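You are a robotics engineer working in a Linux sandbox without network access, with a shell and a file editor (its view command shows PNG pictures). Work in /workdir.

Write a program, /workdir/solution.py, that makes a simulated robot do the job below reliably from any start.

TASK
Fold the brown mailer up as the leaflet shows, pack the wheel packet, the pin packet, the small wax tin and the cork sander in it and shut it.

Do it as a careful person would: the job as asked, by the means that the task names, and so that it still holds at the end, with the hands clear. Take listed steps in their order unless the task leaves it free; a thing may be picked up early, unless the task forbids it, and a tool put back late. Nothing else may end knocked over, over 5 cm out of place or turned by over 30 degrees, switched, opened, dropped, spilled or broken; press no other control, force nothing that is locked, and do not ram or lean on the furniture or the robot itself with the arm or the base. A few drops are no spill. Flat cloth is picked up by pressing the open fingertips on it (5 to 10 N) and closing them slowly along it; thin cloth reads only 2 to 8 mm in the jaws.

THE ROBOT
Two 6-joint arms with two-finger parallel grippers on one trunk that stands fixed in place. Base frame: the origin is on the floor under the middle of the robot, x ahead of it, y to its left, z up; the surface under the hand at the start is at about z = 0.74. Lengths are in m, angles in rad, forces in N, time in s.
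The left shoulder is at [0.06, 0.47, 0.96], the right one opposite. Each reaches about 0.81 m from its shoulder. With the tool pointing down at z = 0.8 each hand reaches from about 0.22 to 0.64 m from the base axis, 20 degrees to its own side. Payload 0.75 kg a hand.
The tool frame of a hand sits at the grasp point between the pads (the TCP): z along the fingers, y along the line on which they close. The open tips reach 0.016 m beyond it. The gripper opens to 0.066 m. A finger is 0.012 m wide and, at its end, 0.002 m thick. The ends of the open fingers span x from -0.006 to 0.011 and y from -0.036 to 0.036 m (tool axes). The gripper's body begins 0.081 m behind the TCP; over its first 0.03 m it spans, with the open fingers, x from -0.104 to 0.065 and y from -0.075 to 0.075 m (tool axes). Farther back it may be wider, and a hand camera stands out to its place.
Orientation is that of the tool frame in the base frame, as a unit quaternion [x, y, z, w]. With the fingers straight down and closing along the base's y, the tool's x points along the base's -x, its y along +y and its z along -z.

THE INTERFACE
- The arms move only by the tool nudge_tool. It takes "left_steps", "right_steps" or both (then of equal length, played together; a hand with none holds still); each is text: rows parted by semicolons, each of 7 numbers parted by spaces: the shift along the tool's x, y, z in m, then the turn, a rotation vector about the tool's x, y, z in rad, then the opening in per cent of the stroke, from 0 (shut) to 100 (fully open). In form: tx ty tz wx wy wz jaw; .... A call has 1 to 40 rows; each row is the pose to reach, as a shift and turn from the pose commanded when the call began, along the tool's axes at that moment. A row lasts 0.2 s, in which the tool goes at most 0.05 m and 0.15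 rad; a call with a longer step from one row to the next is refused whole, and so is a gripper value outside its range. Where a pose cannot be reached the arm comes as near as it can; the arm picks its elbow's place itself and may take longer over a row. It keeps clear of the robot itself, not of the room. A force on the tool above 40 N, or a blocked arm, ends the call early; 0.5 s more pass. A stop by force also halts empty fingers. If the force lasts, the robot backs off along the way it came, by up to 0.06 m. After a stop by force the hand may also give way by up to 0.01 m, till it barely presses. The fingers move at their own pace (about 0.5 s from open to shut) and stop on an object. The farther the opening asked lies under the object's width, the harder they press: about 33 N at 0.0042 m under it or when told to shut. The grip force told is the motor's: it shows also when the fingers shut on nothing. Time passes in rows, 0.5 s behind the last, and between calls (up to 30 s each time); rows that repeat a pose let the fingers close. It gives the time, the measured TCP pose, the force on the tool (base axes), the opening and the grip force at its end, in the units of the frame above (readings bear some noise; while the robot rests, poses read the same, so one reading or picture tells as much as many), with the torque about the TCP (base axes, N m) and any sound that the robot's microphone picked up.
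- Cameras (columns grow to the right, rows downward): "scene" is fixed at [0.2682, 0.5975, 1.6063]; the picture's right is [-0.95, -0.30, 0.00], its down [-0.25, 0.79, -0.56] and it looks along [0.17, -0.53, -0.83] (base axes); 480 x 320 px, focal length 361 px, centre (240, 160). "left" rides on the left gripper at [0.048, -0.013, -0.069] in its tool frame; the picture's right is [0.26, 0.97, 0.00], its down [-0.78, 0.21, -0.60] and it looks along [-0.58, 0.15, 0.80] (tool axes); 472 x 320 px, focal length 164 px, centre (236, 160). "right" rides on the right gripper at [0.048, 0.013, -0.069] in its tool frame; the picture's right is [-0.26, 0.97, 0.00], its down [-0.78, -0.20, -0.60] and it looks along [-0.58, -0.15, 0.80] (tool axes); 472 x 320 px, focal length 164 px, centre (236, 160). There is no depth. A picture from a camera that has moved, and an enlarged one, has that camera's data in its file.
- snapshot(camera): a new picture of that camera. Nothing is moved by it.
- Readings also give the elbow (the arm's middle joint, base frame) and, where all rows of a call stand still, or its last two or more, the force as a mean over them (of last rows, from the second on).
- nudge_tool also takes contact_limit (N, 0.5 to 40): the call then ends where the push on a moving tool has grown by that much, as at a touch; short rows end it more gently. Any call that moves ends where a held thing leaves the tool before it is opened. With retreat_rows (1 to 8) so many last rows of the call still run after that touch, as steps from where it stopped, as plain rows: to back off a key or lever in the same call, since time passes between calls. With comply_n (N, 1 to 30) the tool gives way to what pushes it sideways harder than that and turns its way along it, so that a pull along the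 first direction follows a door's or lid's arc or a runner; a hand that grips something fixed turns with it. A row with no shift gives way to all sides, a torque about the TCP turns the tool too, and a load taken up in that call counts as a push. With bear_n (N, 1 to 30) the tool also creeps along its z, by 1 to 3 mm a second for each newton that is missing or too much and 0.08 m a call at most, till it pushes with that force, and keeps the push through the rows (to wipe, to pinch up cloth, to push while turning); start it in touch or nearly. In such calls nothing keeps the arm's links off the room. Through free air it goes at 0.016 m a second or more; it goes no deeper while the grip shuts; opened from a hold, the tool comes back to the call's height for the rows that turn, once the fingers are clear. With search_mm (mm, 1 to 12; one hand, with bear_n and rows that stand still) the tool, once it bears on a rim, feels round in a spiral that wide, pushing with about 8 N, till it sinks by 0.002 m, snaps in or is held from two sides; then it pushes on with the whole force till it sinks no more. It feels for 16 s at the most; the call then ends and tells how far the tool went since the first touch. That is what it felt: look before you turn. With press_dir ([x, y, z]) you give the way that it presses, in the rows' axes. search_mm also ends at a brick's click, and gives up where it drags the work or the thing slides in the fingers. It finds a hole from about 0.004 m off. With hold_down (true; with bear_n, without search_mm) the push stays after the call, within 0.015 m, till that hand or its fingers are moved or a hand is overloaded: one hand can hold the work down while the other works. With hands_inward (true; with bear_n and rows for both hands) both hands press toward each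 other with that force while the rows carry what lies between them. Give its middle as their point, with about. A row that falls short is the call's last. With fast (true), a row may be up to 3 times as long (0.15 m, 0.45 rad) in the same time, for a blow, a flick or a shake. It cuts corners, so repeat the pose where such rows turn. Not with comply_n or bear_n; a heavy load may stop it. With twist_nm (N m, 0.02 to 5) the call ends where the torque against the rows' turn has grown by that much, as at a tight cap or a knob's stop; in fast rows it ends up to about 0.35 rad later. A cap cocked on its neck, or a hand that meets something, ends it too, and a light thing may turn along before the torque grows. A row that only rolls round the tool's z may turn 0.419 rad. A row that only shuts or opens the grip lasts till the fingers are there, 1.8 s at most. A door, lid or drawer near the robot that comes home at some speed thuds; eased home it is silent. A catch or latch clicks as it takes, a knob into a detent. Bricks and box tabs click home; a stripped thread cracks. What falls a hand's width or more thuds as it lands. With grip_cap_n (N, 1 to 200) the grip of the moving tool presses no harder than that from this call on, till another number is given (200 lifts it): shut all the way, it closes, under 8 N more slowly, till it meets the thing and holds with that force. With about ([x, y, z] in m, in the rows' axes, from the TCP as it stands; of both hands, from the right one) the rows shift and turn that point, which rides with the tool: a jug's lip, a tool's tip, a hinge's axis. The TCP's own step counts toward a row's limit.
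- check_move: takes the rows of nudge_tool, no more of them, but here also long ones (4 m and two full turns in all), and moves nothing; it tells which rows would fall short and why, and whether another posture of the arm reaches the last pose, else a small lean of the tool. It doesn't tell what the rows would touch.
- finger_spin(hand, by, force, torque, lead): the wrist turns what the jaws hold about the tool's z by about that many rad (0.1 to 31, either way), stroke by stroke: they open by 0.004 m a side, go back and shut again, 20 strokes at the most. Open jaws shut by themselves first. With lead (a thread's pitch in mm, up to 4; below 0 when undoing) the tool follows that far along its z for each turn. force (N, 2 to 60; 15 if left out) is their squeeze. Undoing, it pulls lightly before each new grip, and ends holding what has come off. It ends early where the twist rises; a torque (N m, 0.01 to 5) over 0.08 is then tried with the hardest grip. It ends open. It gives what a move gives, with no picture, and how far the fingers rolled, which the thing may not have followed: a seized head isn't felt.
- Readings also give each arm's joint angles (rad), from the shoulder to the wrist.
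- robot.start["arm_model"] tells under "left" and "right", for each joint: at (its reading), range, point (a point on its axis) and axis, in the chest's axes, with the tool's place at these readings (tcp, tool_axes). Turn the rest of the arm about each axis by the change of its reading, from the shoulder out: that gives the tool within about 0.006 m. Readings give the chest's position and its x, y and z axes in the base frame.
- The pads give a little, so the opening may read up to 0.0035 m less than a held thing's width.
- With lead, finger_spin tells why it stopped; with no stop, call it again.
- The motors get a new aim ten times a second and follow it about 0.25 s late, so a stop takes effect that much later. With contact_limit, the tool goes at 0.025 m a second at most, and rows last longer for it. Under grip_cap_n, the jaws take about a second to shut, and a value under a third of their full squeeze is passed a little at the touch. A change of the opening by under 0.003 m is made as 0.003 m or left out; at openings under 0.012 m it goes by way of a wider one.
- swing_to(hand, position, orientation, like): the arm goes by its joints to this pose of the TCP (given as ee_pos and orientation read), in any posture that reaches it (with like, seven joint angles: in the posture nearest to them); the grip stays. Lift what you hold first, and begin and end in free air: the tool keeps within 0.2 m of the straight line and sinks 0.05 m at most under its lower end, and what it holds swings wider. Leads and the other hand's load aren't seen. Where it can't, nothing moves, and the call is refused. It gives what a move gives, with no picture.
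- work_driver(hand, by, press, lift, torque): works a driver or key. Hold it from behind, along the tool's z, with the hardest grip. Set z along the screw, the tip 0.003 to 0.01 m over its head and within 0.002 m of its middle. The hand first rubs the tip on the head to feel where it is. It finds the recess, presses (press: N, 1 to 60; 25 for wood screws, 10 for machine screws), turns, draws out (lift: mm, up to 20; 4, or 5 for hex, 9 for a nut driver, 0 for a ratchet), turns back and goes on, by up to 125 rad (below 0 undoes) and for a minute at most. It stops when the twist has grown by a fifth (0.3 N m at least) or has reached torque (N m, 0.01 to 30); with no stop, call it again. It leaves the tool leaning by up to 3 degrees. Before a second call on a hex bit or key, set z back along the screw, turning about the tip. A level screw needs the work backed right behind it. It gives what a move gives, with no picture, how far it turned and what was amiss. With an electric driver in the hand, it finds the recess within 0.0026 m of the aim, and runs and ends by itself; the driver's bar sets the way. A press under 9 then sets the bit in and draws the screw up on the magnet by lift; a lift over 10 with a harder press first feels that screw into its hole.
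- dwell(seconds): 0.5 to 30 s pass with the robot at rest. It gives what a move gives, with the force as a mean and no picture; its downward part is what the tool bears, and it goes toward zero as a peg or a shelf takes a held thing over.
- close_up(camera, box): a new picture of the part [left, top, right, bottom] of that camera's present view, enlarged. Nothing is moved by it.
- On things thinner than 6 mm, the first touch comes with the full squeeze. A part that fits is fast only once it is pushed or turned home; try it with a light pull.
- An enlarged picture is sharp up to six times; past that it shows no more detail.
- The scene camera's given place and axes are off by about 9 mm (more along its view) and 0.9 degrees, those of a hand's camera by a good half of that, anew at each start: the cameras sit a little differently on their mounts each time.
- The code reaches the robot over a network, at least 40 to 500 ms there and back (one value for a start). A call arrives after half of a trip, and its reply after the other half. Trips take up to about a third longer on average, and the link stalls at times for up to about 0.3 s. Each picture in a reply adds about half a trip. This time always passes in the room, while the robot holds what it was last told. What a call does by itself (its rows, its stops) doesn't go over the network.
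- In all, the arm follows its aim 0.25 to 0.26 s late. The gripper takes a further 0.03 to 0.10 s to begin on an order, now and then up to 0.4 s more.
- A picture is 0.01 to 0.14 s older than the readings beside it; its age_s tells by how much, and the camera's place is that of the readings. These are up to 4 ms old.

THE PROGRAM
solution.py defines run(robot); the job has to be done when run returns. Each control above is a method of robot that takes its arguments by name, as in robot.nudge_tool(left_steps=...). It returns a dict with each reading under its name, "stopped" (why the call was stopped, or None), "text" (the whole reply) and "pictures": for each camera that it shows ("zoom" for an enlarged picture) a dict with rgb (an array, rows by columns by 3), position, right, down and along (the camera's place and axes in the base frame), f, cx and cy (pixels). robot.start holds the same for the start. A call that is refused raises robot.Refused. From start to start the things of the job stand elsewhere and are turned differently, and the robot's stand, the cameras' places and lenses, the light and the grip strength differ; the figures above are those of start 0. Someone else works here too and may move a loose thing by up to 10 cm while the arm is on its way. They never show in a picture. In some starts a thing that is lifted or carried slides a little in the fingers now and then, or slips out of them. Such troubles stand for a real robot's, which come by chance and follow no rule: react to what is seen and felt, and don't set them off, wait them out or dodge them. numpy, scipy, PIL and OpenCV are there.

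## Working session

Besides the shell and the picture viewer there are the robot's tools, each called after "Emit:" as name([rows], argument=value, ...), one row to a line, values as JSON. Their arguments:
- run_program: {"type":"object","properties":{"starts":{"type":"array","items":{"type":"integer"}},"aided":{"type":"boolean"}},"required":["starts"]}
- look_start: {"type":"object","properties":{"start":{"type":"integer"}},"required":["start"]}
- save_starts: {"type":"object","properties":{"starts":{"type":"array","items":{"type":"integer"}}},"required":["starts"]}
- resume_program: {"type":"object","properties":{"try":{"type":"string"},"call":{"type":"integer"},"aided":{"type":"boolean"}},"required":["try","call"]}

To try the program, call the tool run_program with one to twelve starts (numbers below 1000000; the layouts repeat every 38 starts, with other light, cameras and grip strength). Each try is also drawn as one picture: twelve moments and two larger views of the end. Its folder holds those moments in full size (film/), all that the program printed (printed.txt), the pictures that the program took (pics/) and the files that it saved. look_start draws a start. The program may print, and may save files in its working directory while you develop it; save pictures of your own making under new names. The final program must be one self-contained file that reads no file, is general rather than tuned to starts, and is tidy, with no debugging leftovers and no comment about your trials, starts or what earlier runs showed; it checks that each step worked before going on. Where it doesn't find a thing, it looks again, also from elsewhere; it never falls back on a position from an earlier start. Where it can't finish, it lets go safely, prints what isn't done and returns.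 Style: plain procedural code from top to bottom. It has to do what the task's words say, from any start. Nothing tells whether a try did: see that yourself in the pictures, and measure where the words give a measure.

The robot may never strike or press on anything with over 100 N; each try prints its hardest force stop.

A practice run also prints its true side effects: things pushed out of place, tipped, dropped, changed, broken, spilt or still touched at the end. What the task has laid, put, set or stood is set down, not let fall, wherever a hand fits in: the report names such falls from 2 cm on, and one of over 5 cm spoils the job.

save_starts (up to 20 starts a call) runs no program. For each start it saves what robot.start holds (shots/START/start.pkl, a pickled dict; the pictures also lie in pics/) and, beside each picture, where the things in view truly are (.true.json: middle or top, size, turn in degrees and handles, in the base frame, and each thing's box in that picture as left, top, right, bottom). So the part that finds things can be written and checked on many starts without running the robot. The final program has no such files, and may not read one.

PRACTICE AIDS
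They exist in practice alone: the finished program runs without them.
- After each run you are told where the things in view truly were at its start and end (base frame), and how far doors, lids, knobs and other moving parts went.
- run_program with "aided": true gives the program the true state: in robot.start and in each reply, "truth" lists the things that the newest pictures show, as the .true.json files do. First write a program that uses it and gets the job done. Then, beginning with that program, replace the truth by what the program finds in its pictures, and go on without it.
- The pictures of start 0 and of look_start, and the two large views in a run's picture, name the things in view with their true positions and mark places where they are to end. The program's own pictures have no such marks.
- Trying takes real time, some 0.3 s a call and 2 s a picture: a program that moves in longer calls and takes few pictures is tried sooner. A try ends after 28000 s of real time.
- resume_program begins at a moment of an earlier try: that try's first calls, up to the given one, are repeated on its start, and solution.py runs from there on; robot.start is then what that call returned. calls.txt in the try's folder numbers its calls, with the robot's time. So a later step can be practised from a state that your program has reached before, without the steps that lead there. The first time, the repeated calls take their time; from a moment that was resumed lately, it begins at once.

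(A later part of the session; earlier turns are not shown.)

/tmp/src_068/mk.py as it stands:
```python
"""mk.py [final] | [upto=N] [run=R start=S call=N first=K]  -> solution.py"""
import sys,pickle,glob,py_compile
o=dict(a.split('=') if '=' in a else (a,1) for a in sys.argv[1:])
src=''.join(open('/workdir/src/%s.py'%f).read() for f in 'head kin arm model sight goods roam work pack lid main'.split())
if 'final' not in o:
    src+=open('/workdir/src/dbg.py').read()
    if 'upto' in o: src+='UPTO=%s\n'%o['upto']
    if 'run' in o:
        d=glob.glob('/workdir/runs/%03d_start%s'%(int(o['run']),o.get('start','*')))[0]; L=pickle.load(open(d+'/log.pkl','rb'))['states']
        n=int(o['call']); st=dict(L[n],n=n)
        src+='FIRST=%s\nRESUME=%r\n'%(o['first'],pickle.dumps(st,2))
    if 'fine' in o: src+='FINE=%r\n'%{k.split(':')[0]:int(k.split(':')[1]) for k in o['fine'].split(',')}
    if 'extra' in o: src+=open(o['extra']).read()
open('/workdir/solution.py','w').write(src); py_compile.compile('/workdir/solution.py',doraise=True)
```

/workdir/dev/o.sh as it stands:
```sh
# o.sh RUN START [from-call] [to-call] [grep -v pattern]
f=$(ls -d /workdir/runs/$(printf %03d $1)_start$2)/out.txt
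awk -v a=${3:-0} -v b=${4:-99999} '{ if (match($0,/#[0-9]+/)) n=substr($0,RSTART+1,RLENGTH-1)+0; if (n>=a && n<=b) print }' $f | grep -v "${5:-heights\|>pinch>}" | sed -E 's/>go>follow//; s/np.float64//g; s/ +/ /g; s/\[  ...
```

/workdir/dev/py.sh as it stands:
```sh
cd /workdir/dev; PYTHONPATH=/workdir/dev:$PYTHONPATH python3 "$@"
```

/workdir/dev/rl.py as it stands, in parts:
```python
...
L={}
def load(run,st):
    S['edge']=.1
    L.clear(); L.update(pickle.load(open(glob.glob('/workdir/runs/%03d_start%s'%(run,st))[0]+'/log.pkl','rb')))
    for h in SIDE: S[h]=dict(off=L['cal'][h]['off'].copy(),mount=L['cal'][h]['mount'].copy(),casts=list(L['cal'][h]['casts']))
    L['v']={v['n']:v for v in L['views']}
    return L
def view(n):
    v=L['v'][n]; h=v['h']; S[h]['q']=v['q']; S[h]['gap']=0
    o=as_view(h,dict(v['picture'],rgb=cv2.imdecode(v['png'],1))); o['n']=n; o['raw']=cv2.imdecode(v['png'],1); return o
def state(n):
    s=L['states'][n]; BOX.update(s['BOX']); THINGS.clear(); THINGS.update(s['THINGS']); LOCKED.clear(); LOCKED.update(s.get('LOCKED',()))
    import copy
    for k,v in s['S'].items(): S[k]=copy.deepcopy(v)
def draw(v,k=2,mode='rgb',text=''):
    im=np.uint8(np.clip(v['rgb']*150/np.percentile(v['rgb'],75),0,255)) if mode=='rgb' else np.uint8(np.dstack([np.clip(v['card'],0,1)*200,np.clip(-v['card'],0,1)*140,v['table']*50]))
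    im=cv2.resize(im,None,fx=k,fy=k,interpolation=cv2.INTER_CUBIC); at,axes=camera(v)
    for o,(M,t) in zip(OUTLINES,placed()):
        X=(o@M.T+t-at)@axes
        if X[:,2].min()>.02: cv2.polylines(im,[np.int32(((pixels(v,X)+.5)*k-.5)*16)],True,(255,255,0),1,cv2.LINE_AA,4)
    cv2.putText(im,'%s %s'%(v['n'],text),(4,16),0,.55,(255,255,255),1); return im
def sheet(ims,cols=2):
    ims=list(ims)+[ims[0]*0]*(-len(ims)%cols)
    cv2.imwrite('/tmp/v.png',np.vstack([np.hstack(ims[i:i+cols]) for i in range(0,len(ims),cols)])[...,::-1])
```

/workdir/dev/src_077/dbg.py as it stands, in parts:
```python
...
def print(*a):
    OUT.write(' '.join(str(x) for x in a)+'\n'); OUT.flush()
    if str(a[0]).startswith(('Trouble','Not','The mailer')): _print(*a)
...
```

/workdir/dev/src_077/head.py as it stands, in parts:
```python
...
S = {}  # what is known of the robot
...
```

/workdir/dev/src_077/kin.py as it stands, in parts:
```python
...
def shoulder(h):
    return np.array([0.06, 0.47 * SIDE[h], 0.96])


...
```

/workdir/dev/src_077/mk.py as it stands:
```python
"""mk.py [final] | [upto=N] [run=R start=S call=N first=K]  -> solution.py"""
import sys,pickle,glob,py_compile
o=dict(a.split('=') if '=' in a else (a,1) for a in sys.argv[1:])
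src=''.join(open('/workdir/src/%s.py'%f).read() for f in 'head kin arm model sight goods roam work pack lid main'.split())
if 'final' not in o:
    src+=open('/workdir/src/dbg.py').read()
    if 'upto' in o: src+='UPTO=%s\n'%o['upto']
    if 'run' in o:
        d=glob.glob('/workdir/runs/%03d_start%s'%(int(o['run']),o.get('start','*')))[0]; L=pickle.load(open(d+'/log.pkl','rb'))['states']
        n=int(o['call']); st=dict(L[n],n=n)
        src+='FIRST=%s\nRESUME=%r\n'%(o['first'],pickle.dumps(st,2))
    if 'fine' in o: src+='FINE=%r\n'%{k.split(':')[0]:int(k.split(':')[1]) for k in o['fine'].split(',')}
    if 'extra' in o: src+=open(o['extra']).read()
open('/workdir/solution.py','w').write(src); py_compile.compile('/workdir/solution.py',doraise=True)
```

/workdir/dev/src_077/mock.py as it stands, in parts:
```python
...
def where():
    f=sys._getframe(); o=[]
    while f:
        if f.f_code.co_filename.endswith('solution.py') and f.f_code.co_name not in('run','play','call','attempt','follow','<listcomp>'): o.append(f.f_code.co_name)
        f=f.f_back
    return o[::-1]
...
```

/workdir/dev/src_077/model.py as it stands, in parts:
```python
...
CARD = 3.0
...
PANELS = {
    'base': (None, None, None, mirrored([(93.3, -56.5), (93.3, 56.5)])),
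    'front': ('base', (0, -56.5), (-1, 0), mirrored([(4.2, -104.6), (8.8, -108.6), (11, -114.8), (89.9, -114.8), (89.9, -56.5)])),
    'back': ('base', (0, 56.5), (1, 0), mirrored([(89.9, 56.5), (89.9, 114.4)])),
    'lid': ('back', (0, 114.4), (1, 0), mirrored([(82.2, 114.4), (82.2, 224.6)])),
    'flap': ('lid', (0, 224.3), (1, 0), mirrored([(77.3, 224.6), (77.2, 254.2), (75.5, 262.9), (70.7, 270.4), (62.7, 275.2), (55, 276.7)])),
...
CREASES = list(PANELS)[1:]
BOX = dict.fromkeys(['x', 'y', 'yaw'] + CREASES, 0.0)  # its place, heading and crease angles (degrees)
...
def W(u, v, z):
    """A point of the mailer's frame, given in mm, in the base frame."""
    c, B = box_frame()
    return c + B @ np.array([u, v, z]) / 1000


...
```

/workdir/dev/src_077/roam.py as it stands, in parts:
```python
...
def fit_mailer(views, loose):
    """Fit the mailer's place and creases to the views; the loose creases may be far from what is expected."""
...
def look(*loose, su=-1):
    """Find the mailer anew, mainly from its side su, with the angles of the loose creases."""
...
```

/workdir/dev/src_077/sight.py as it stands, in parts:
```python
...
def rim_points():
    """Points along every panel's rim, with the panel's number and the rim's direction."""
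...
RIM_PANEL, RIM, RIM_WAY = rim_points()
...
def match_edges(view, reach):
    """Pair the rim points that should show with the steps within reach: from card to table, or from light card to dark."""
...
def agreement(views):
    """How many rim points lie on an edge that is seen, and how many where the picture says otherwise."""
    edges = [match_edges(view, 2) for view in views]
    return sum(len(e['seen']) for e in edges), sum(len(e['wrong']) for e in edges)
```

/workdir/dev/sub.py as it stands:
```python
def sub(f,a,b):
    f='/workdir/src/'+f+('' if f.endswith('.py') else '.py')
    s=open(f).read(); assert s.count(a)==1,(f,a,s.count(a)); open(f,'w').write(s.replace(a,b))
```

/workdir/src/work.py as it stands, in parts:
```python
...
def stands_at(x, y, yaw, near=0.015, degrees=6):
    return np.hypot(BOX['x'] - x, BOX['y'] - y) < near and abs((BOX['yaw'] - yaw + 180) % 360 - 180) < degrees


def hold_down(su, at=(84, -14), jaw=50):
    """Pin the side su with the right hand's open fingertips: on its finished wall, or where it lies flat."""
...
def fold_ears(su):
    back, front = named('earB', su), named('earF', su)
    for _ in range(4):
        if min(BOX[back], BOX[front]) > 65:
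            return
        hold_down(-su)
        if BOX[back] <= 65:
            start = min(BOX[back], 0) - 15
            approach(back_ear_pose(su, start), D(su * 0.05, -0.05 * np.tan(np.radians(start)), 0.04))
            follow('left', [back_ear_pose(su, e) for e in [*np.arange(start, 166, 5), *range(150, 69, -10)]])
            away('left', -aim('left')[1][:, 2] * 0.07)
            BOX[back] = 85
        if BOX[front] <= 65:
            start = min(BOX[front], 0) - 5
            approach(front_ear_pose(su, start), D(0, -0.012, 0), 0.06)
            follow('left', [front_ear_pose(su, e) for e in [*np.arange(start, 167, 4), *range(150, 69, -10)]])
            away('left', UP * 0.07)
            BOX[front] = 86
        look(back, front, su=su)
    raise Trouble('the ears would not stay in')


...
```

View /tmp/v.png

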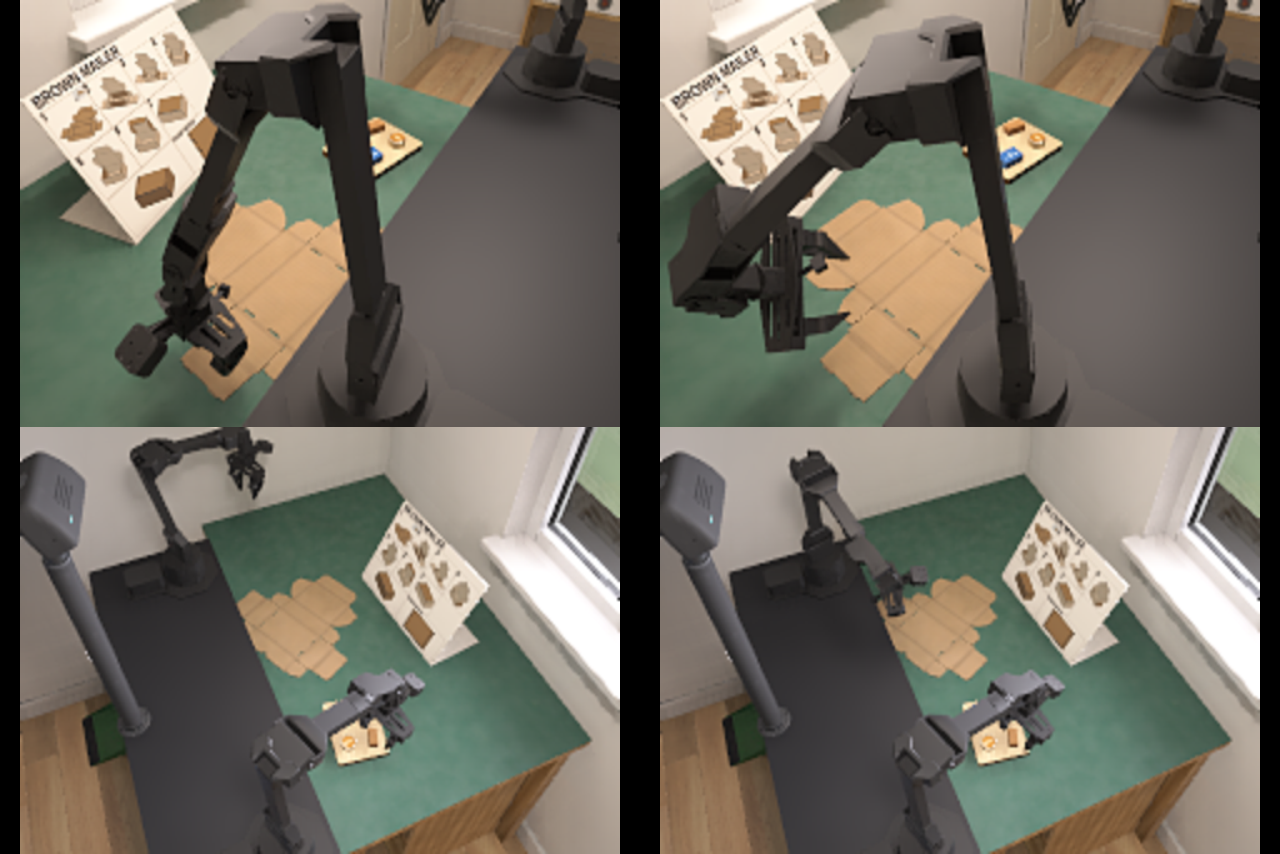

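```bash
cd /workdir && for s in 3 5 6; do echo "== $s"; grep -A1 'LOOK BAD' runs/079_start$s/out.txt | grep LOOK | sed -E 's/ +/ /g' | cut -c1-170; done; echo; W=150 dev/o.sh 79 3 518 582 'approach\|travel\|hold_down'; echo;  W=150 dev/o.sh 79 5 300 354 'approach\|travel\|hold_down'; echo; W=150 dev/o.sh 79 2 498 550 'approach\|travel\|hold_down\|pinch'
```

```text
== 3
#246 LOOK BAD (620, 29) 0.376 0.319 -106.6 | box -3 1 -0 y1 t0 back=90(91) earBR=11 earBL=6(5)
#324 LOOK BAD (654, 32) 0.402 0.310 -111.9 | box -3 1 -0 y-0 t0 earFL=60(60)
#327 LOOK ok (936, 65) 0.402 0.310 -111.9 | box -3 1 -0 y-0 t0 earBR=11(-25) earFL=60
#539 LOOK BAD (559, 168) 0.392 0.237 -284.7 | box 3 0 2 y-0 t1 topL=90(95)
#542 LOOK BAD (870, 282) 0.391 0.235 -284.7 | box 5 0 2 y-0 t1 topL=90(95)
#542 LOOK BAD (917, 277) 0.391 0.235 -284.7 | box 5 -0 2 y-0 t1 topL=90(95)
#545 LOOK BAD (1015, 197) 0.391 0.235 -284.6 | box 4 1 2 y-0 t1 topL=90(95)
#545 LOOK BAD (1056, 255) 0.391 0.235 -284.5 | box 4 1 2 y-0 t1 topL=90(95)
#548 LOOK ok (1171, 170) 0.390 0.235 -284.6 | box 4 0 2 y1 t1 topL=90(95)
#754 LOOK BAD (766, 119) 0.392 0.340 -284.5 | box 4 -0 -0 y1 t0 topL=90(95)
#757 LOOK ok (1221, 138) 0.391 0.340 -284.5 | box 4 -1 -0 y0 t0 
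#899 LOOK BAD (784, 128) 0.392 0.340 -284.5 | box 4 -0 -0 y1 t0 topL=90(95)
#902 LOOK ok (1212, 154) 0.391 0.340 -284.4 | box 4 -1 -0 y0 t0 
#973 LOOK BAD (793, 121) 0.392 0.340 -284.4 | box 4 -0 -0 y0 t0 topL=90(95)
#976 LOOK ok (1244, 153) 0.392 0.340 -284.3 | box 4 -0 -0 y0 t0 
#1113 LOOK BAD (781, 145) 0.403 0.228 -447.1 | box -3 1 1 y0 t0 topR=90(95) wingL=54(52)
#1116 LOOK ok (1121, 145) 0.403 0.227 -446.9 | box -4 2 1 y-0 t0 topR=90(95) wingL=52
#1130 LOOK BAD (795, 21) 0.404 0.226 -448.0 | box -3 2 -0 y0 t0 topR=90(95) wingL=92(91)
#1133 LOOK ok (1182, 59) 0.404 0.226 -447.7 | box -3 2 -0 y-0 t0 topR=90(95) wingL=100
== 5
#493 LOOK BAD (735, 116) 0.392 0.242 -284.9 | box 0 4 -0 y-0 t0 
#496 LOOK BAD (994, 215) 0.392 0.241 -285.0 | box 1 4 -0 y-0 t0 
#496 LOOK BAD (996, 217) 0.392 0.241 -285.0 | box 1 4 -0 y-0 t0 
#499 LOOK BAD (1005, 194) 0.392 0.241 -284.8 | box 2 5 -0 y-0 t0 
#499 LOOK BAD (1005, 194) 0.392 0.241 -284.8 | box 2 5 -0 y-0 t0 
#502 LOOK ok (1082, 132) 0.392 0.241 -285.0 | box 2 4 -0 y-0 t0 
#1075 LOOK BAD (838, 133) 0.412 0.228 -445.3 | box -3 -3 1 y0 t0 wingL=127(91)
#1078 LOOK ok (1253, 153) 0.412 0.228 -445.2 | box -3 -3 1 y0 t0 
== 6
#180 LOOK BAD (660, 44) 0.372 0.323 -109.7 | box 4 4 -0 y-0 t0 back=90(89) earBR=-15 earBL=8(7)
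#1073 LOOK BAD (788, 4) 0.413 0.230 -442.9 | box 5 1 -0 y-1 t0 lid=88(85) flap=91(94) wingL=108(91)
#1076 LOOK ok (1169, 100) 0.412 0.230 -443.1 | box 5 1 -0 y-1 t0 lid=83(85) flap=119(94) topR=90(95)
#1089 LOOK BAD (790, 1) 0.413 0.230 -443.7 | box 5 0 -0 y-0 t0 lid=94(92) flap=90(88) wingL=109(91)
#1092 LOOK ok (1043, 11) 0.413 0.230 -443.8 | box 5 0 -0 y-0 t0 lid=92(92) flap=90(88) topR=90(95) wingR=96(90)

#518 LOOK ok (801, 107) 0.391 0.238 -285.0 | box 4 -1 -0 y-0 t0 
#518 STEP fold_ears 1
#539 LOOK BAD (559, 168) 0.392 0.237 -284.7 | box 3 0 2 y-0 t1 topL=90(95)
#542 LOOK BAD (870, 282) 0.391 0.235 -284.7 | box 5 0 2 y-0 t1 topL=90(95)
#542 LOOK BAD (917, 277) 0.391 0.235 -284.7 | box 5 -0 2 y-0 t1 topL=90(95)
#545 LOOK BAD (1015, 197) 0.391 0.235 -284.6 | box 4 1 2 y-0 t1 topL=90(95)
#545 LOOK BAD (1056, 255) 0.391 0.235 -284.5 | box 4 1 2 y-0 t1 topL=90(95)
#548 LOOK ok (1171, 170) 0.390 0.235 -284.6 | box 4 0 2 y1 t1 topL=90(95)
 #554 follow l [59.7 30.3 16.8] F0,-6,-2 g0.0 | box 4 0 2 y1 t1 earBR=-25 
 #555 follow l [109.4 21.8 16.2] F0,-4,-4 g0.0 | box 4 0 2 y1 t1 
 #556 away l [155.5 19.9 70.6] F0,0,-3 g0.0 | box 4 0 2 y1 t1 
 #561 follow l [61.5 -42.5 31.7] F1,4,-1 g49.3 | box 3 1 1 y1 t0 earFR=124 
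 #562 follow l [90.8 -45.7 33.2] F0,7,1 g63.5 | box 3 1 1 y1 t0 earFR=82 
 #563 away l [92. -45. 101.9] F0,1,-4 g63.5 | box 3 1 1 y1 t0 
#569 LOOK ok (791, 60) 0.389 0.235 -284.3 | box 3 -0 1 y0 t0 earFR=82 earBR=-26 topL=90(95)
 #574 follow l [57.3 31.6 16.5] F2,6,1 g0.0 | box 3 -0 1 y0 t0 earBR=151 earFR=140 
 #575 follow l [107.8 23.5 16.6] F0,-5,-3 g0.0 | box 2 -5 -0 y-3 t0 earBR=83 earFR=82 
 #576 away l [153.6 20.7 71.3] F-1,1,-3 g0.0 | box 2 -5 -0 y-3 t0 
#582 LOOK ok (684, 75) 0.393 0.233 -286.8 | box 3 -0 -0 y-0 t0 earFR=82 earBR=82 topL=90(95)
#582 STEP start_side 1 (0.39, 0.24, 75)

#300 LOOK ok (863, 63) 0.414 0.305 -112.6 | box -1 -4 -0 y1 t0 front=92(92) earFR=-27 earFL=0(-0)
#300 STEP fold_ears -1
#318 LOOK ok (867, 49) 0.414 0.306 -112.7 | box -1 -4 1 y1 t0 
 #324 follow l [-61.7 35.1 22.5] F2,-4,2 g0.0 | box -1 -4 1 y1 t0 earBL=147 back=78 
 #325 follow l [-111. 24.6 23.1] F3,-6,2 g0.0 | box -1 -4 1 y1 t0 earBL=81 
 #326 away l [-155.5 24.3 76.5] F1,-1,-3 g0.0 | box -1 -4 1 y1 t0 
 #331 follow l [-55.1 -46.2 31.2] F-1,5,-2 g26.5 | box -1 -4 1 y1 t0 earFL=149 front=89 
 #332 follow l [-85.4 -42.8 29.7] F3,7,0 g65.5 | box -2 -9 5 y2 t1 earFL=78 innerR=2 outerR=-2 front=91 
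 #333 away l [-91.8 -43.8 87.7] F0,0,0 g63.3 | box -2 -8 1 y2 t0 earFL=66 row 5 (left): the held thing left the tool; 
 #335 away l [-91.6 -43.3 100.1] F0,0,-4 g63.3 | box -2 -8 1 y2 t0 
#341 LOOK ok (895, 47) 0.411 0.308 -111.7 | box -1 -5 1 y1 t0 earFL=64 earBL=81
 #346 follow l [-54.8 -44.8 31.6] F-2,6,-2 g28.3 | box -2 -4 1 y1 t0 earFL=148 outerR=-0 
 #347 follow l [-91.6 -43. 31.8] F0,4,-2 g63.5 | box -2 -4 1 y1 t0 earFL=85 front=88 
 #348 away l [-92.1 -44.3 99.4] F0,0,-4 g63.5 | box -2 -4 1 y1 t0 
#354 LOOK ok (902, 46) 0.411 0.308 -111.8 | box -1 -4 1 y1 t0 earFL=85 earBL=81
#354 STEP start_side -1 (0.41, 0.31, -124)

#498 LOOK ok (993, 19) 0.417 0.306 -112.0 | box 5 3 1 y-1 t0 earFL=81(82) earBL=80(80)
#498 STEP start_side -1 (0.41, 0.31, -124)
 #500 park>lift_off>away r [186.8 -0.6 42.7] F-9,1,-2 g66.0 | box 6 4 -0 y-1 t0 
#507 LOOK ok (997, 18) 0.416 0.305 -112.0 | box 5 4 -0 y-1 t0 
 #515 lead>follow l [-114.8 -59.6 129.2] F3,-4,1 g2.5 | box -109 2 71 y3 t41 back=75 outerL=32 
 #516 lead>follow l [28.1 -57.7 48.4] F-5,-4,7 g2.7 | box -0 4 2 y1 t1 earBR=-19 outerL=13 
 #517 lead>follow l [29.9 -54. 47.9] F-3,-3,6 g2.4 | box 2 4 1 y-0 t0 front=90 
 #518 carry>follow l [17.3 -66.2 47.9] F2,4,-2 g2.4 | box 1 -3 1 y-11 t0 
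 #519 let_go>grip l [31.9 -52.4 48.5] F1,4,-2 g26.4 | box 2 5 -0 y1 t0 
 #520 let_go>away l [61.5 -54.1 85.4] F0,0,-3 g26.4 | box 2 5 -0 y1 t0 
#526 LOOK ok (994, 24) 0.412 0.311 -122.9 | box 4 4 -0 y-0 t0 outerL=12(13)
#532 LOOK ok (997, 18) 0.412 0.311 -123.0 | box 4 4 -0 y-0 t0 
 #539 lead>follow l [-114.5 -54.9 132.4] F5,-5,5 g2.9 | box -72 7 99 y-21 t78 back=82 earFL=88 outerL=74 
 #540 lead>follow l [29.5 -54.9 47.7] F-2,-5,5 g2.5 | box 4 4 4 y-0 t2 outerR=2 earFL=84 
 #541 lead>follow l [30.7 -54.8 47.5] F-2,-4,5 g2.4 | box 4 4 4 y-0 t2 
 #542 carry>follow l [31.7 -55.2 46.9] F0,5,-3 g2.4 | box 8 4 2 y-1 t1 
 #543 let_go>grip l [30.9 -54.3 46.6] F1,5,-3 g26.4 | box 6 5 -0 y-0 t0 outerR=1 
 #544 let_go>away l [63.9 -54.9 84.7] F0,-1,-4 g26.4 | box 6 5 -0 y-0 t0 
#550 LOOK ok (980, 15) 0.410 0.308 -123.8 | box 5 4 -0 y-0 t0 outerL=32(32)
#550 STEP finish_side -1 (0.41, 0.31, -124)
```

```bash
cd /workdir && cat src/sight.py && cat dev/rl.py
```

```text
# ---------------------------------------------------------------- fitting the mailer to pictures

def as_view(h, picture):
    """A hand picture with what the fit needs: how far each pixel is card (+) or table (-), and the arm's readings."""
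    rgb = picture['rgb'].astype(np.float32)
    soft = cv2.GaussianBlur(rgb, (0, 0), 0.9)
    if S[h]['gap'] > 0.06:  # the open fingers fill the lower corners, and they are grey
        fingers = np.vstack([soft[200:, :150].reshape(-1, 3), soft[200:, -150:].reshape(-1, 3)]) + 4
        fingers = fingers[fingers[:, 1] >= min(29, np.percentile(fingers[:, 1], 70))]
        S[h]['casts'].append(np.median(fingers / fingers[:, 1:2], axis=0))
    cast = np.median(S[h]['casts'], axis=0).astype(np.float32)
    rgb, soft = rgb / cast, soft / cast
    tone = np.log((soft[..., 0] + 10) / (soft[..., 1] + 10))
    card = np.sign(tone) * np.clip((np.abs(tone) - 0.05) / 0.07, 0, 1)
    _, labels, stats, _ = cv2.connectedComponentsWithStats(np.uint8(card < -0.5))
    table = np.zeros(card.shape, np.uint8)
    green = np.uint8((card < -0.5) & (stats[labels, cv2.CC_STAT_AREA] > 700))
    if green.any():
        cv2.fillConvexPoly(table, cv2.convexHull(cv2.findNonZero(green)), 1)
    table = cv2.dilate(table, np.ones((11, 11)))
    p, R = pose_of(h, S[h]['q'])
    view = dict(h=h, q=S[h]['q'].copy(), f=picture['f'], middle=np.array([picture['cx'], picture['cy']]) - 0.5,
                at=R.T @ (picture['position'] - p), axes=R.T @ np.column_stack([picture[k] for k in ('right', 'down', 'along')]),
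                rgb=cv2.GaussianBlur(rgb, (0, 0), 0.6), contrast=cv2.GaussianBlur(rgb[..., 0] - rgb[..., 1], (0, 0), 0.7))
    at, axes = camera(view)
    rows, columns = np.indices(card.shape)
    rays = np.dstack([columns - view['middle'][0], rows - view['middle'][1], 0 * rows + view['f']]) / view['f']
    ahead = at[0] + rays @ axes[0] * (TABLE - at[2]) / np.minimum(rays @ axes[2], -0.01)
    card *= table * ((ahead > S['edge']) | (card < 0))  # the floor is as brown as the card
    return dict(view, table=table, card=card, rays=rays, shade=np.log(view['rgb'].mean(2) + 10))


def camera(view):
    """The true place and axes of the camera that took the view."""
    a = S[view['h']]
    p, R = pose_of(view['h'], view['q'] + a['off'])
    return p + R @ (view['at'] + a['mount'][:3]), R @ rotv(a['mount'][3:]) @ view['axes']


def pixels(view, X):
    return view['middle'] + view['f'] * X[..., :2] / np.maximum(X[..., 2:], 0.01)


def sample(image, at, order=1):
    return map_coordinates(image, [at[..., 1], at[..., 0]], order=order)


def bare(views, X):
    """Which of the points X show the bare table in some view."""
    cameras = [camera(view) for view in views]
    return np.any([sample(view['card'], pixels(view, (X - at) @ axes)) < -0.5 for view, (at, axes) in zip(views, cameras)], axis=0)


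def placed():
    """Each panel's axes (for mm) and origin in the base frame."""
    c, B = box_frame()
    return [(B @ M / 1000, c + B @ t / 1000) for M, t in fold(BOX).values()]


OUTLINES = [np.array([(u, v, CARD / 2) for u, v in panel[3]]) for panel in PANELS.values()]


def render(view, panels, shrink=1):
    """Which panel (from 1 on) each pixel shows if the mailer is as believed, and the panels' mean shades."""
    at, axes = camera(view)
    card, shade, rays = (view[key][::shrink, ::shrink] for key in ('card', 'shade', 'rays'))
    shown, nearness = np.zeros(card.shape, np.uint8), np.zeros(card.shape)
    for k, (outline, (M, t)) in enumerate(zip(OUTLINES, panels)):
        X, normal = (outline @ M.T + t - at) @ axes, M[:, 2] @ axes
        if X[:, 2].min() < 0.02:
            X = np.linspace(X, np.roll(X, -1, 0), 20, axis=1).reshape(-1, 3)
            X = X[X[:, 2] > 0.02]
        if len(X) > 2:
            inside = np.nonzero(cv2.fillPoly(0 * shown, [np.int32(pixels(view, X) / shrink * 16)], 1, shift=4))
            near = np.clip(rays[inside] @ normal / (X[0] @ normal + 1e-12), 1 / X[:, 2].max(), 1 / X[:, 2].min())
            shown[inside] = np.where(near > nearness[inside], k + 1, shown[inside])
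            nearness[inside] = np.maximum(near, nearness[inside])
    which, size = shown[card > 0.5], len(OUTLINES) + 1
    return shown, np.bincount(which, shade[card > 0.5], size) / np.maximum(np.bincount(which, minlength=size), 1)


def overlap(views):
    """Card less table under the believed mailer, in pixels; card counts little where it isn't of its panel's shade."""
    panels, total = placed(), 0
    for view in views:
        shown, means = render(view, panels, 2)
        card, shade = (view[key][::2, ::2][shown > 0] for key in ('card', 'shade'))
        odd = np.clip((np.abs(shade - means[shown[shown > 0]]) - 0.05) / 0.2, 0, 1)
        total += 4 * float(np.minimum(card, card * (1 - 0.8 * odd)).sum())
    return total


def climb(views, free, rounds=4):
    """Change the free values, each (store, key, step), by ever smaller steps while the overlap grows."""
    best = overlap(views)
    for scale in 0.5 ** np.arange(rounds):
        for _ in range(12):
            before = best
            for store, key, step in free:
                for way in (1, -1):
                    store[key] += way * step * scale
                    score = overlap(views)
                    if score > best + 8:
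                        best = score
                        break
                    store[key] -= way * step * scale
            if best == before:
                break
    return best


def rim_points():
    """Points along every panel's rim, with the panel's number and the rim's direction."""
    rows = []
    for k, outline in enumerate(OUTLINES):
        for a, b in zip(outline, np.roll(outline, -1, 0)):
            n = int(np.linalg.norm(b - a) / 4)
            points = [a + (b - a) * (i + 0.5) / n for i in range(n)]
            rows += [(k, *p, *unit(b - a)) for p in points if abs(p[0]) < 213 or abs(p[1]) < 16]
    rows = np.array(rows)
    return rows[:, 0].astype(int), rows[:, 1:4], rows[:, 4:]


RIM_PANEL, RIM, RIM_WAY = rim_points()


def rim_pixels(view, panels, which, points):
    at, axes = camera(view)
    M, t = (np.array(part)[which] for part in zip(*panels))
    return pixels(view, (np.einsum('nij,nj->ni', M, points) + t - at) @ axes)


def match_edges(view, reach):
    """Pair the rim points that should show with the steps within reach: from card to table, or from light card to dark."""
    panels = placed()
    shown, means = render(view, panels)
    at = rim_pixels(view, panels, RIM_PANEL, RIM)
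    along = rim_pixels(view, panels, RIM_PANEL, RIM + RIM_WAY) - at
    length = np.linalg.norm(along, axis=1) + 1e-9
    normal = along[:, ::-1] * [1, -1] / length[:, None]
    a, a2, b, b2 = (sample(shown, at + normal * s, 0) for s in (2, 4, -2, -4))
    free_a, free_b = a + a2 == 0, b + b2 == 0
    facing = np.array([UP] + [M[:, 2] * 1000 for M, _ in panels])
    inner = (a == a2) & (b == b2) & ~free_a & ~free_b & ((a == RIM_PANEL + 1) | (b == RIM_PANEL + 1))
    inner &= (np.abs(means[a] - means[b]) > 0.15) & ((facing[a] * facing[b]).sum(1) < 0.9)
    normal[np.where(inner, means[a] > means[b], free_b)] *= -1
    keep = (inner | (free_a != free_b)) & (np.abs(at - view['middle']) < view['middle'] - 3).all(1) & (length < 8)
    which, points, at, normal, inner, length = (x[keep] for x in (RIM_PANEL, RIM, at, normal, inner, length))
    outward = ((rim_pixels(view, panels, which, points + UP) - at) * normal).sum(1)
    points = points + (np.sign(outward) * ~inner)[:, None] * UP * CARD / 2
    at = rim_pixels(view, panels, which, points)
    s = np.arange(-reach - 2.5, reach + 2.6, 0.5)
    ray = at[:, None] + normal[:, None] * s[:, None]
    signal, card = np.where(inner[:, None], 80 * sample(view['shade'], ray), sample(view['contrast'], ray)), sample(view['card'], ray)
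    drop = signal[:, 4:-6] - signal[:, 6:-4]
    step = drop * ((card[:, :-10] > 0.3) & (card[:, 10:] * np.where(inner, 1, -1)[:, None] > 0.3))
    peak = (step * (1 - 0.3 * np.abs(s[5:-5]) / reach)).argmax(1)
    top = step[np.arange(len(peak)), peak]
    near = np.clip(drop - 0.6 * top[:, None], 0, None) * (np.abs(np.arange(drop.shape[1]) - peak[:, None]) < 5)
    shift = near @ s[5:-5] / (near.sum(1) + 1e-9)
    found = top > 3
    seen, inside, outside = found & (np.abs(shift) < 2), card[:, len(s) // 2 - 7], card[:, len(s) // 2 + 7]
    return dict(which=which[found], points=points[found], normal=normal[found], goal=(at + normal * shift[:, None])[found],
                weight=(np.minimum(1, 2 * length) * np.where(inner, 0.5, 1))[found], seen=which[seen],
                wrong=which[(inside < -0.5) | (outside > 0.5) & ~seen & (~inner | (inside > 0.5))])


def refine(views, free, reaches=(8, 5, 3, 2)):
    """Fit the free values, each (store, key, spread), to the edges in the views."""
    moved = np.zeros(len(free))
    for reach in reaches:
        edges = [match_edges(view, reach) for view in views]

        def misses():
            panels = placed()
            return np.concatenate([((rim_pixels(view, panels, e['which'], e['points']) - e['goal']) * e['normal']).sum(1)
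                                   for view, e in zip(views, edges)])

        miss, J = misses(), []
        for store, key, s in free:
            store[key] += s * 1e-3
            J.append((misses() - miss) * 1e3)
            store[key] -= s * 1e-3
        J, change = np.array(J).T, np.zeros(len(free))
        for _ in range(6):
            scale = max(0.6, reach / 4)
            weight = np.concatenate([e['weight'] for e in edges]) / (scale ** 2 + (miss + J @ change) ** 2) / 4
            H = J.T @ (J * weight[:, None]) + np.eye(len(free))
            change = -np.linalg.solve(H, J.T @ (weight * miss) + moved)
        moved += change
        for (store, key, s), d in zip(free, change):
            store[key] += d * s


def agreement(views):
    """How many rim points lie on an edge that is seen, and how many where the picture says otherwise."""
    edges = [match_edges(view, 2) for view in views]
    return sum(len(e['seen']) for e in edges), sum(len(e['wrong']) for e in edges)


"""offline harness for src: load(run,start) -> L ; view(n)"""
import sys,pickle,glob,numpy as np,cv2
src=''.join(open('/workdir/src/%s.py'%f).read() for f in 'head kin arm model sight goods roam work pack lid main'.split())
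exec(compile(src,'src','exec'),globals())
np.set_printoptions(precision=2,suppress=True,linewidth=200)
SHORT={'front wall':'front','back wall':'back','lid':'lid','tuck flap':'flap'}
L={}
def load(run,st):
    S['edge']=.1
    L.clear(); L.update(pickle.load(open(glob.glob('/workdir/runs/%03d_start%s'%(run,st))[0]+'/log.pkl','rb')))
    for h in SIDE: S[h]=dict(off=L['cal'][h]['off'].copy(),mount=L['cal'][h]['mount'].copy(),casts=list(L['cal'][h]['casts']))
    L['v']={v['n']:v for v in L['views']}
    return L
def view(n):
    v=L['v'][n]; h=v['h']; S[h]['q']=v['q']; S[h]['gap']=0
    o=as_view(h,dict(v['picture'],rgb=cv2.imdecode(v['png'],1))); o['n']=n; o['raw']=cv2.imdecode(v['png'],1); return o
def state(n):
    s=L['states'][n]; BOX.update(s['BOX']); THINGS.clear(); THINGS.update(s['THINGS']); LOCKED.clear(); LOCKED.update(s.get('LOCKED',()))
    import copy
    for k,v in s['S'].items(): S[k]=copy.deepcopy(v)
def draw(v,k=2,mode='rgb',text=''):
    im=np.uint8(np.clip(v['rgb']*150/np.percentile(v['rgb'],75),0,255)) if mode=='rgb' else np.uint8(np.dstack([np.clip(v['card'],0,1)*200,np.clip(-v['card'],0,1)*140,v['table']*50]))
    im=cv2.resize(im,None,fx=k,fy=k,interpolation=cv2.INTER_CUBIC); at,axes=camera(v)
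    for o,(M,t) in zip(OUTLINES,placed()):
        X=(o@M.T+t-at)@axes
        if X[:,2].min()>.02: cv2.polylines(im,[np.int32(((pixels(v,X)+.5)*k-.5)*16)],True,(255,255,0),1,cv2.LINE_AA,4)
    cv2.putText(im,'%s %s'%(v['n'],text),(4,16),0,.55,(255,255,255),1); return im
def sheet(ims,cols=2):
    ims=list(ims)+[ims[0]*0]*(-len(ims)%cols)
    cv2.imwrite('/tmp/v.png',np.vstack([np.hstack(ims[i:i+cols]) for i in range(0,len(ims),cols)])[...,::-1])
```

```bash
cd /workdir && cat > /tmp/a.py <<'E'
from rl import *
ims=[]
for st,n in ((3,539),(5,493),(3,754)):
    load(79,st); state(n); v=view(n); print(agreement([v]), np.median(S['left']['casts'],0))
    ims+=[draw(v,1.35),draw(v,1.35,'card')]
sheet(ims)
E
dev/py.sh /tmp/a.py
```

```text
(400, 57) [1.09 1.   0.93]
(360, 69) [1.04 1.   0.93]
(446, 40) [1.1  1.   0.93]
```

View /tmp/v.png

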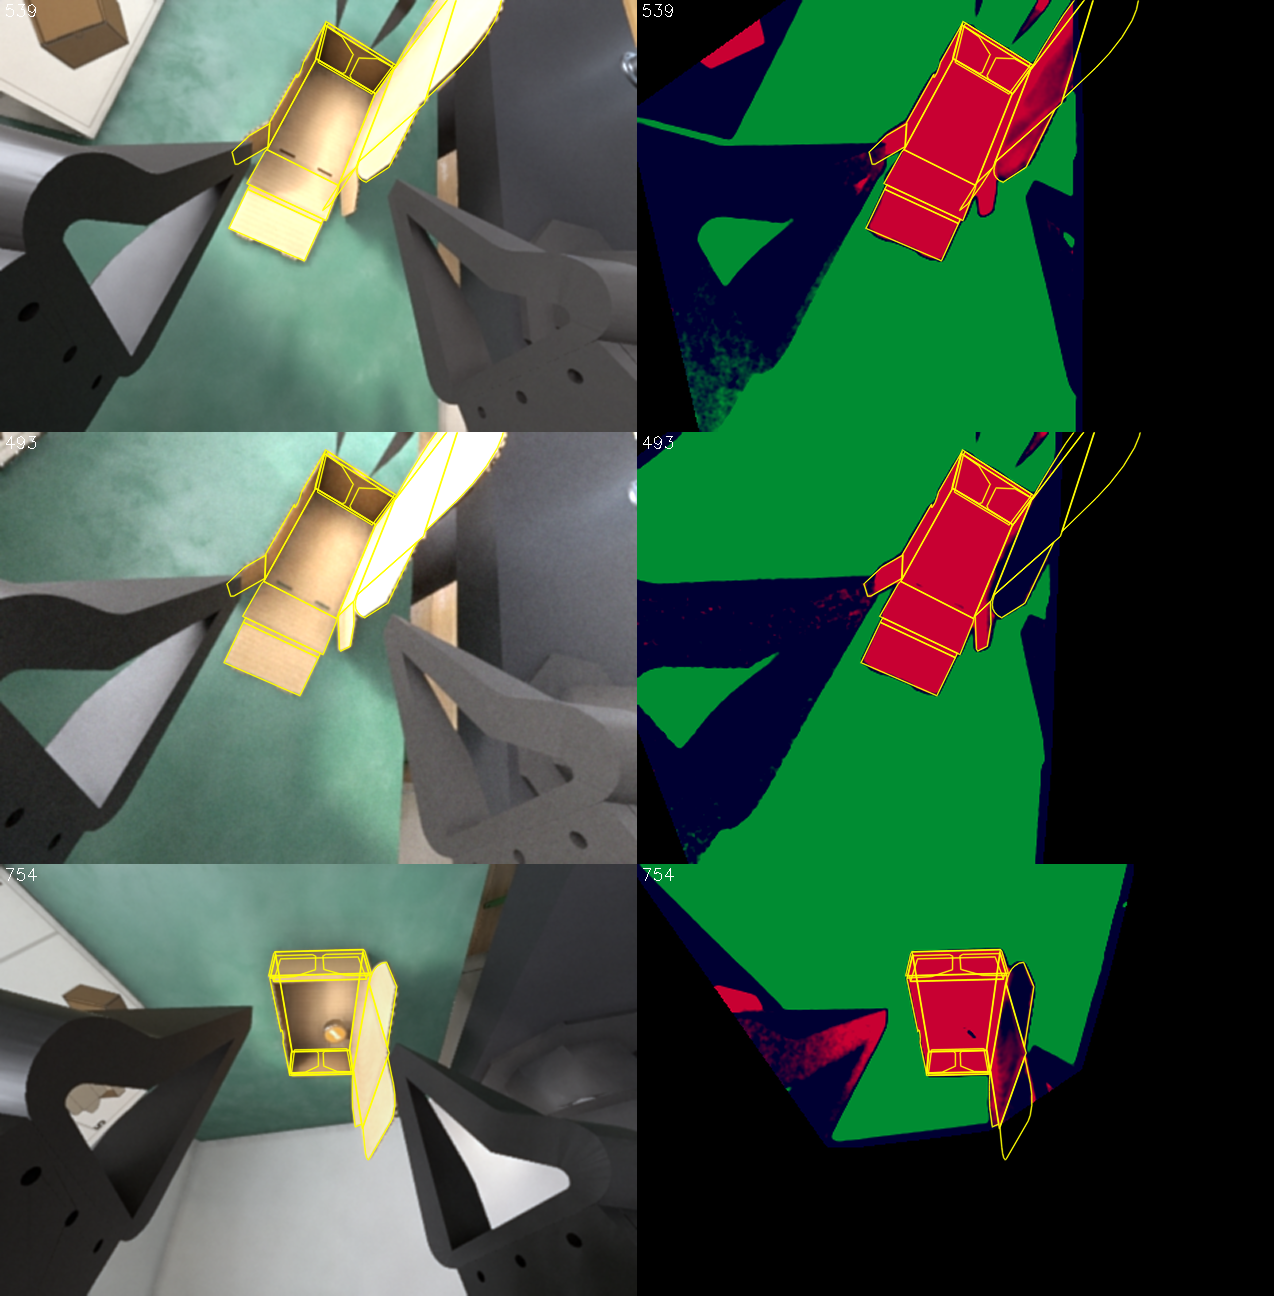

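```bash
cd /workdir && cat > dev/refit.py <<'E'
"""refit.py RUN START.. : redo the first fit of each look with the present source"""
from rl import *
run=int(sys.argv[1])
for st in sys.argv[2:]:
    load(run,st); n=bad=0; ws=[]; errs=[]; prev=None
    for f in L['fits']:
        k=f['views'][-1]
        if len(f['views'])!=2 or k==prev or k not in L['states']: continue
        prev=k; state(k); BOX.update(f['expected']); vs=[view(i) for i in f['views']]
        ok=fit_mailer(vs,f['loose']); a=agreement(vs); n+=1; bad+=not ok; ws.append(a[1]/max(1,a[0]))
        m=L['v'][k]['truth'].get('brown mailer')
        if m: errs.append(np.r_[(np.array(m['centre'])-W(0,0,1.5))[:2]*1000,(m['yaw']-BOX['yaw']+180)%360-180])
    print(st,'fits',n,'bad',bad,'wrong share med %.3f p90 %.3f max %.3f'%(np.median(ws),np.percentile(ws,90),max(ws)),'err sd',np.std(errs,0),flush=True)
E
dev/py.sh dev/refit.py 79 3 5 6; cat > /tmp/e.py <<'E'
from sub import sub
sub('sight',"""    tone = np.log((soft[..., 0] + 10) / (soft[..., 1] + 10))
""","""    blown = picture['rgb'][..., 0] > 249  # card in full light
    tone = np.where(blown, 0.2, np.log((soft[..., 0] + 10) / (soft[..., 1] + 10)))
    contrast = np.where(blown, 40, rgb[..., 0] - rgb[..., 1])
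""")
sub('sight',"contrast=cv2.GaussianBlur(rgb[..., 0] - rgb[..., 1], (0, 0), 0.7))","contrast=cv2.GaussianBlur(contrast, (0, 0), 0.7))")
E
dev/py.sh /tmp/e.py; dev/py.sh dev/refit.py 79 3 5 6; cat dev/py.sh
```

```text
cd /workdir/dev; PYTHONPATH=/workdir/dev:$PYTHONPATH python3 "$@"
python3.13: can't open file '/workdir/dev/dev/refit.py': [Errno 2] No such file or directory
python3.13: can't open file '/workdir/dev/dev/refit.py': [Errno 2] No such file or directory
```

```bash
cd /workdir && dev/py.sh refit.py 79 3 5 6; cp src/sight.py /tmp/sight_new.py; cp dev/src_077/sight.py src/sight.py; dev/py.sh refit.py 79 3 5 6; cp /tmp/sight_new.py src/sight.py
```

```text
3 fits 49 bad 7 wrong share med 0.059 p90 0.142 max 0.299 err sd [0.48 0.52 0.3 ]
5 fits 47 bad 2 wrong share med 0.057 p90 0.117 max 0.157 err sd [0.61 0.62 0.3 ]
6 fits 45 bad 4 wrong share med 0.024 p90 0.051 max 0.108 err sd [0.71 0.62 0.26]
3 fits 49 bad 8 wrong share med 0.059 p90 0.143 max 0.301 err sd [0.49 0.54 0.3 ]
5 fits 47 bad 2 wrong share med 0.057 p90 0.117 max 0.159 err sd [0.61 0.63 0.3 ]
6 fits 45 bad 3 wrong share med 0.020 p90 0.053 max 0.088 err sd [0.71 0.62 0.26]
```

```bash
cd /workdir && cat > /tmp/a.py <<'E'
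from rl import *
import collections
ims=[]
for st,n in ((3,539),(5,493),(3,754)):
    load(79,st); f=[f for f in L['fits'] if f['views'][-1]==n][0]; state(n); BOX.update(f['got'])
    for i in f['views']:
        v=view(i); e=match_edges(v,2); print(st,i,len(e['seen']),collections.Counter(list(PANELS)[k] for k in e['wrong']).most_common(5))
        if st==3: ims+=[draw(v,1.35),draw(v,1.35,'card')]
sheet(ims[:2]+ims[4:6])
E
dev/py.sh /tmp/a.py
```

```text
3 536 159 [('earFR', 35), ('back', 22), ('base', 19), ('earBR', 14), ('front', 12)]
3 539 401 [('base', 19), ('front', 17), ('earBR', 11), ('wingR', 6), ('back', 2)]
5 490 389 [('earFR', 30), ('front', 12), ('back', 1), ('lid', 1), ('outerR', 1)]
5 493 364 [('front', 34), ('base', 27), ('earFR', 7), ('wingR', 1)]
3 751 328 [('back', 34), ('base', 26), ('innerR', 11), ('innerL', 4), ('outerR', 2)]
3 754 461 [('front', 21), ('base', 19)]
```

View /tmp/v.png

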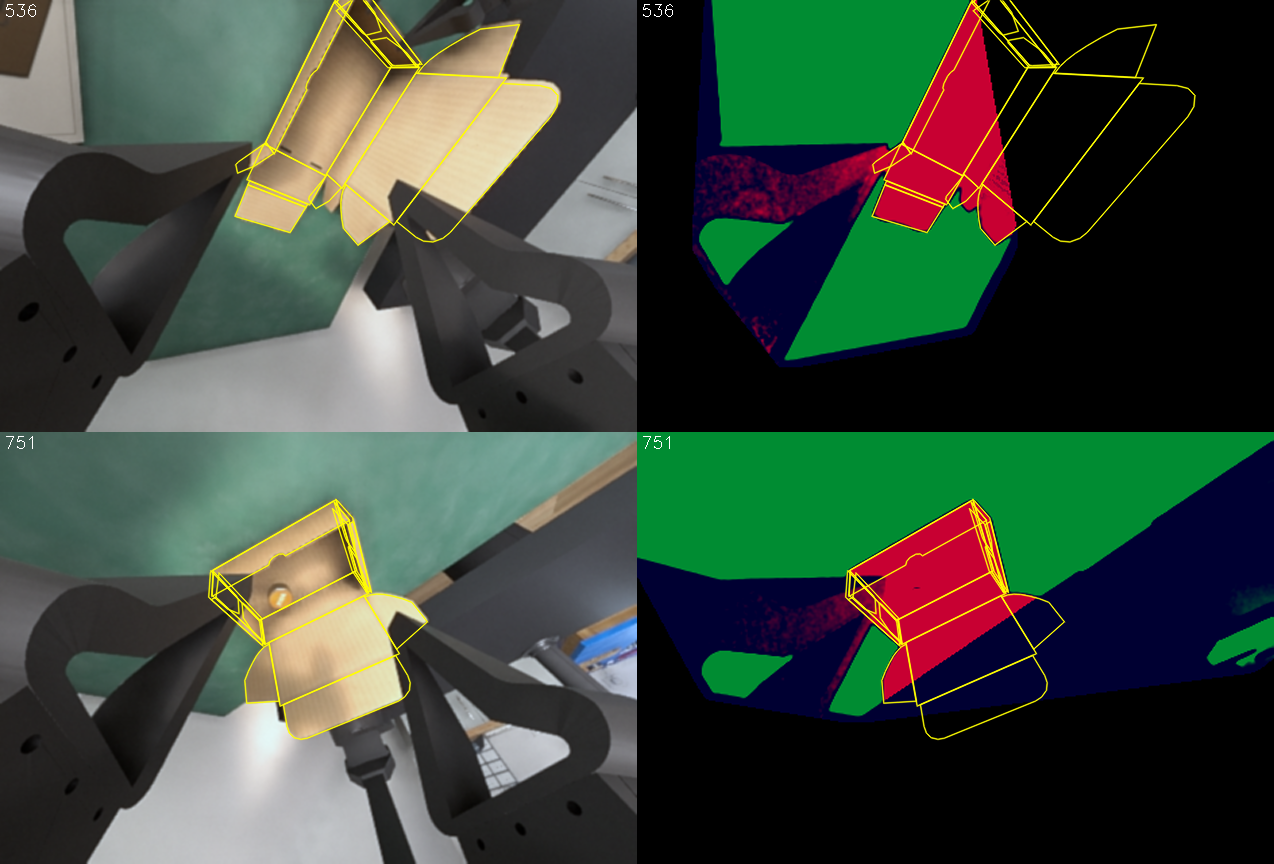

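```bash
cd /workdir && cat > /tmp/e.py <<'E'
from sub import sub
sub('sight',"""RIM_PANEL, RIM, RIM_WAY = rim_points()
""","""RIM_PANEL, RIM, RIM_WAY = rim_points()
PARENT = np.array([0, 0] + [list(PANELS).index(PANELS[name][0]) + 1 for name in CREASES])  # numbered as in render
""")
sub('sight',"""    which, points, at, normal, inner, length = (x[keep] for x in (RIM_PANEL, RIM, at, normal, inner, length))
""","""    sharp = (PARENT[a] != b) & (PARENT[b] != a)  # across a crease the shade may change by degrees
    which, points, at, normal, inner, sharp, length = (x[keep] for x in (RIM_PANEL, RIM, at, normal, inner, sharp, length))
""")
sub('sight',"(~inner | (inside > 0.5))])","(~inner | sharp & (inside > 0.5))])")
sub('work',"""    for _ in range(6):
        if stands_at(x, 0.33, -85, 0.025, 10):
            return
        P = W(-186, 0, CARD)
""","""    for tries in range(7):
        if stands_at(x, 0.33, -85, 0.025, 10):
            return
        spots = [W(u, v, CARD) for u, v in ((-186, 0), (-122, 0), (-40, 0), (-40, 165))]
        P = min(spots, key=lambda P: abs(np.hypot(*(P - shoulder('left'))[:2]) - 0.38) + (P[0] < 0.275))
""")
sub('work',"else -85, bear_n=6)","else -85, bear_n=6 + 1.5 * tries)")
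sub('work',"def hold_down(su, at=(84, -14), jaw=50):","def hold_down(su, at=(84, -14), jaw=50, loose=()):")
sub('work',"""hold_down=True)
    look(su=-su)""","""hold_down=True)
    look(*loose, su=-su)""")
sub('work',"""        hold_down(-su)
        if BOX[back] <= 65:""","""        hold_down(-su, loose=(back, front))
        if BOX[back] <= 65:""")
E
dev/py.sh /tmp/e.py; dev/py.sh refit.py 79 3 5 6; python3 src/mk.py upto=1; for s in $(seq 0 37); do python3 src/mock.py $s 2>&1 | grep -v 'The mailer\|^ok' | sed "s/^/$s /" | head -3; done
```

```text
3 fits 49 bad 4 wrong share med 0.043 p90 0.071 max 0.172 err sd [0.48 0.52 0.3 ]
5 fits 47 bad 0 wrong share med 0.031 p90 0.064 max 0.133 err sd [0.61 0.62 0.3 ]
6 fits 45 bad 4 wrong share med 0.014 p90 0.040 max 0.070 err sd [0.71 0.62 0.26]
```

```bash
cd /workdir && grep -h 'move_thing.*left the tool' runs/07[579]*/out.txt | cut -c1-200; for d in runs/077_* runs/079_*; do echo -n "${d#runs/} "; grep 'move_thing>follow l' $d/out.txt | grep -o '[a-z ]\{5\}=\[[^]]*\] y[-0-9]* t[0-9]*' | sed -E 's/ +/ /g; s/\. / /g; s/\.\]/]/' | awk 'NR%2==0' | tr '\n' ' '; echo; done; grep -h 'MATCH.* 1 30' runs/07[79]*/out.txt | awk '{for(i=1;i<=NF;i++) if($i=="30"){print $(i+1); break}}' | sort -n | head -8 | tr '\n' ' '
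```

```text
077_start26 small=[35 23 13] y-11 t0 pin p=[-26 24 12] y75 t0 wheel=[-32 -21 13] y75 t2 cork =[ 32 -20 13] y75 t0 
077_start36 small=[26 16 14] y-15 t0 pin p=[-34 19 16] y75 t0 wheel=[-36 -23 14] y73 t1 cork =[ 27 -21 17] y74 t0 
077_start7 
077_start9 small=[34 25 14] y92 t1 pin p=[-27 27 13] y75 t1 wheel=[-29 -20 13] y75 t1 cork =[ 31 -17 15] y75 t0 
079_start0 small=[38 31 13] y-176 t0 pin p=[-23 30 12] y-104 t0 wheel=[-27 -13 12] y-103 t0 cork =[ 34 -12 12] y-102 t0 
079_start1 small=[36 21 12] y172 t0 pin p=[-24 24 12] y-106 t0 wheel=[-27 -20 12] y-105 t0 cork =[ 34 -22 12] y-105 t0 
079_start2 small=[30 19 15] y61 t0 pin p=[-32 24 16] y-106 t1 wheel=[-35 -21 16] y-106 t1 cork =[ 25 -22 15] y-105 t1 
079_start3 small=[38 24 12] y113 t0 pin p=[-22 26 12] y-106 t0 wheel=[-25 -20 14] y-104 t0 cork =[ 36 -18 13] y-104 t0 
079_start4 
079_start45 small=[29 25 14] y-14 t0 pin p=[-31 28 12] y75 t2 wheel=[-33 -19 13] y-105 t1 cork =[ 28 -16 15] y75 t1 
079_start5 small=[36 27 15] y-17 t0 pin p=[-25 29 12] y76 t0 wheel=[-27 -14 13] y76 t0 cork =[ 35 -13 12] y75 t0 
079_start6 small=[31 19 13] y97 t1 pin p=[-31 24 12] y-104 t0 wheel=[-34 -20 14] y-105 t0 cork =[ 28 -19 16] y-104 t1 
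0.34 0.38 0.42 0.43 0.46 0.47 0.52 0.59 
```

```bash
cd /workdir && sed -i 's/if min(BOX\[back\], BOX\[front\]) > 65:/if min(BOX[back], BOX[front]) > 72:/; s/if BOX\[back\] <= 65:/if BOX[back] <= 72:/; s/if BOX\[front\] <= 65:/if BOX[front] <= 72:/' src/work.py && python3 src/mk.py && python3 src/mock.py 4 2>&1 | tail -2; python3 src/mk.py
```

```text
   The mailer is folded, packed and shut.
ok 4 1179 calls 176 pics 2036 s 18 cpu
```

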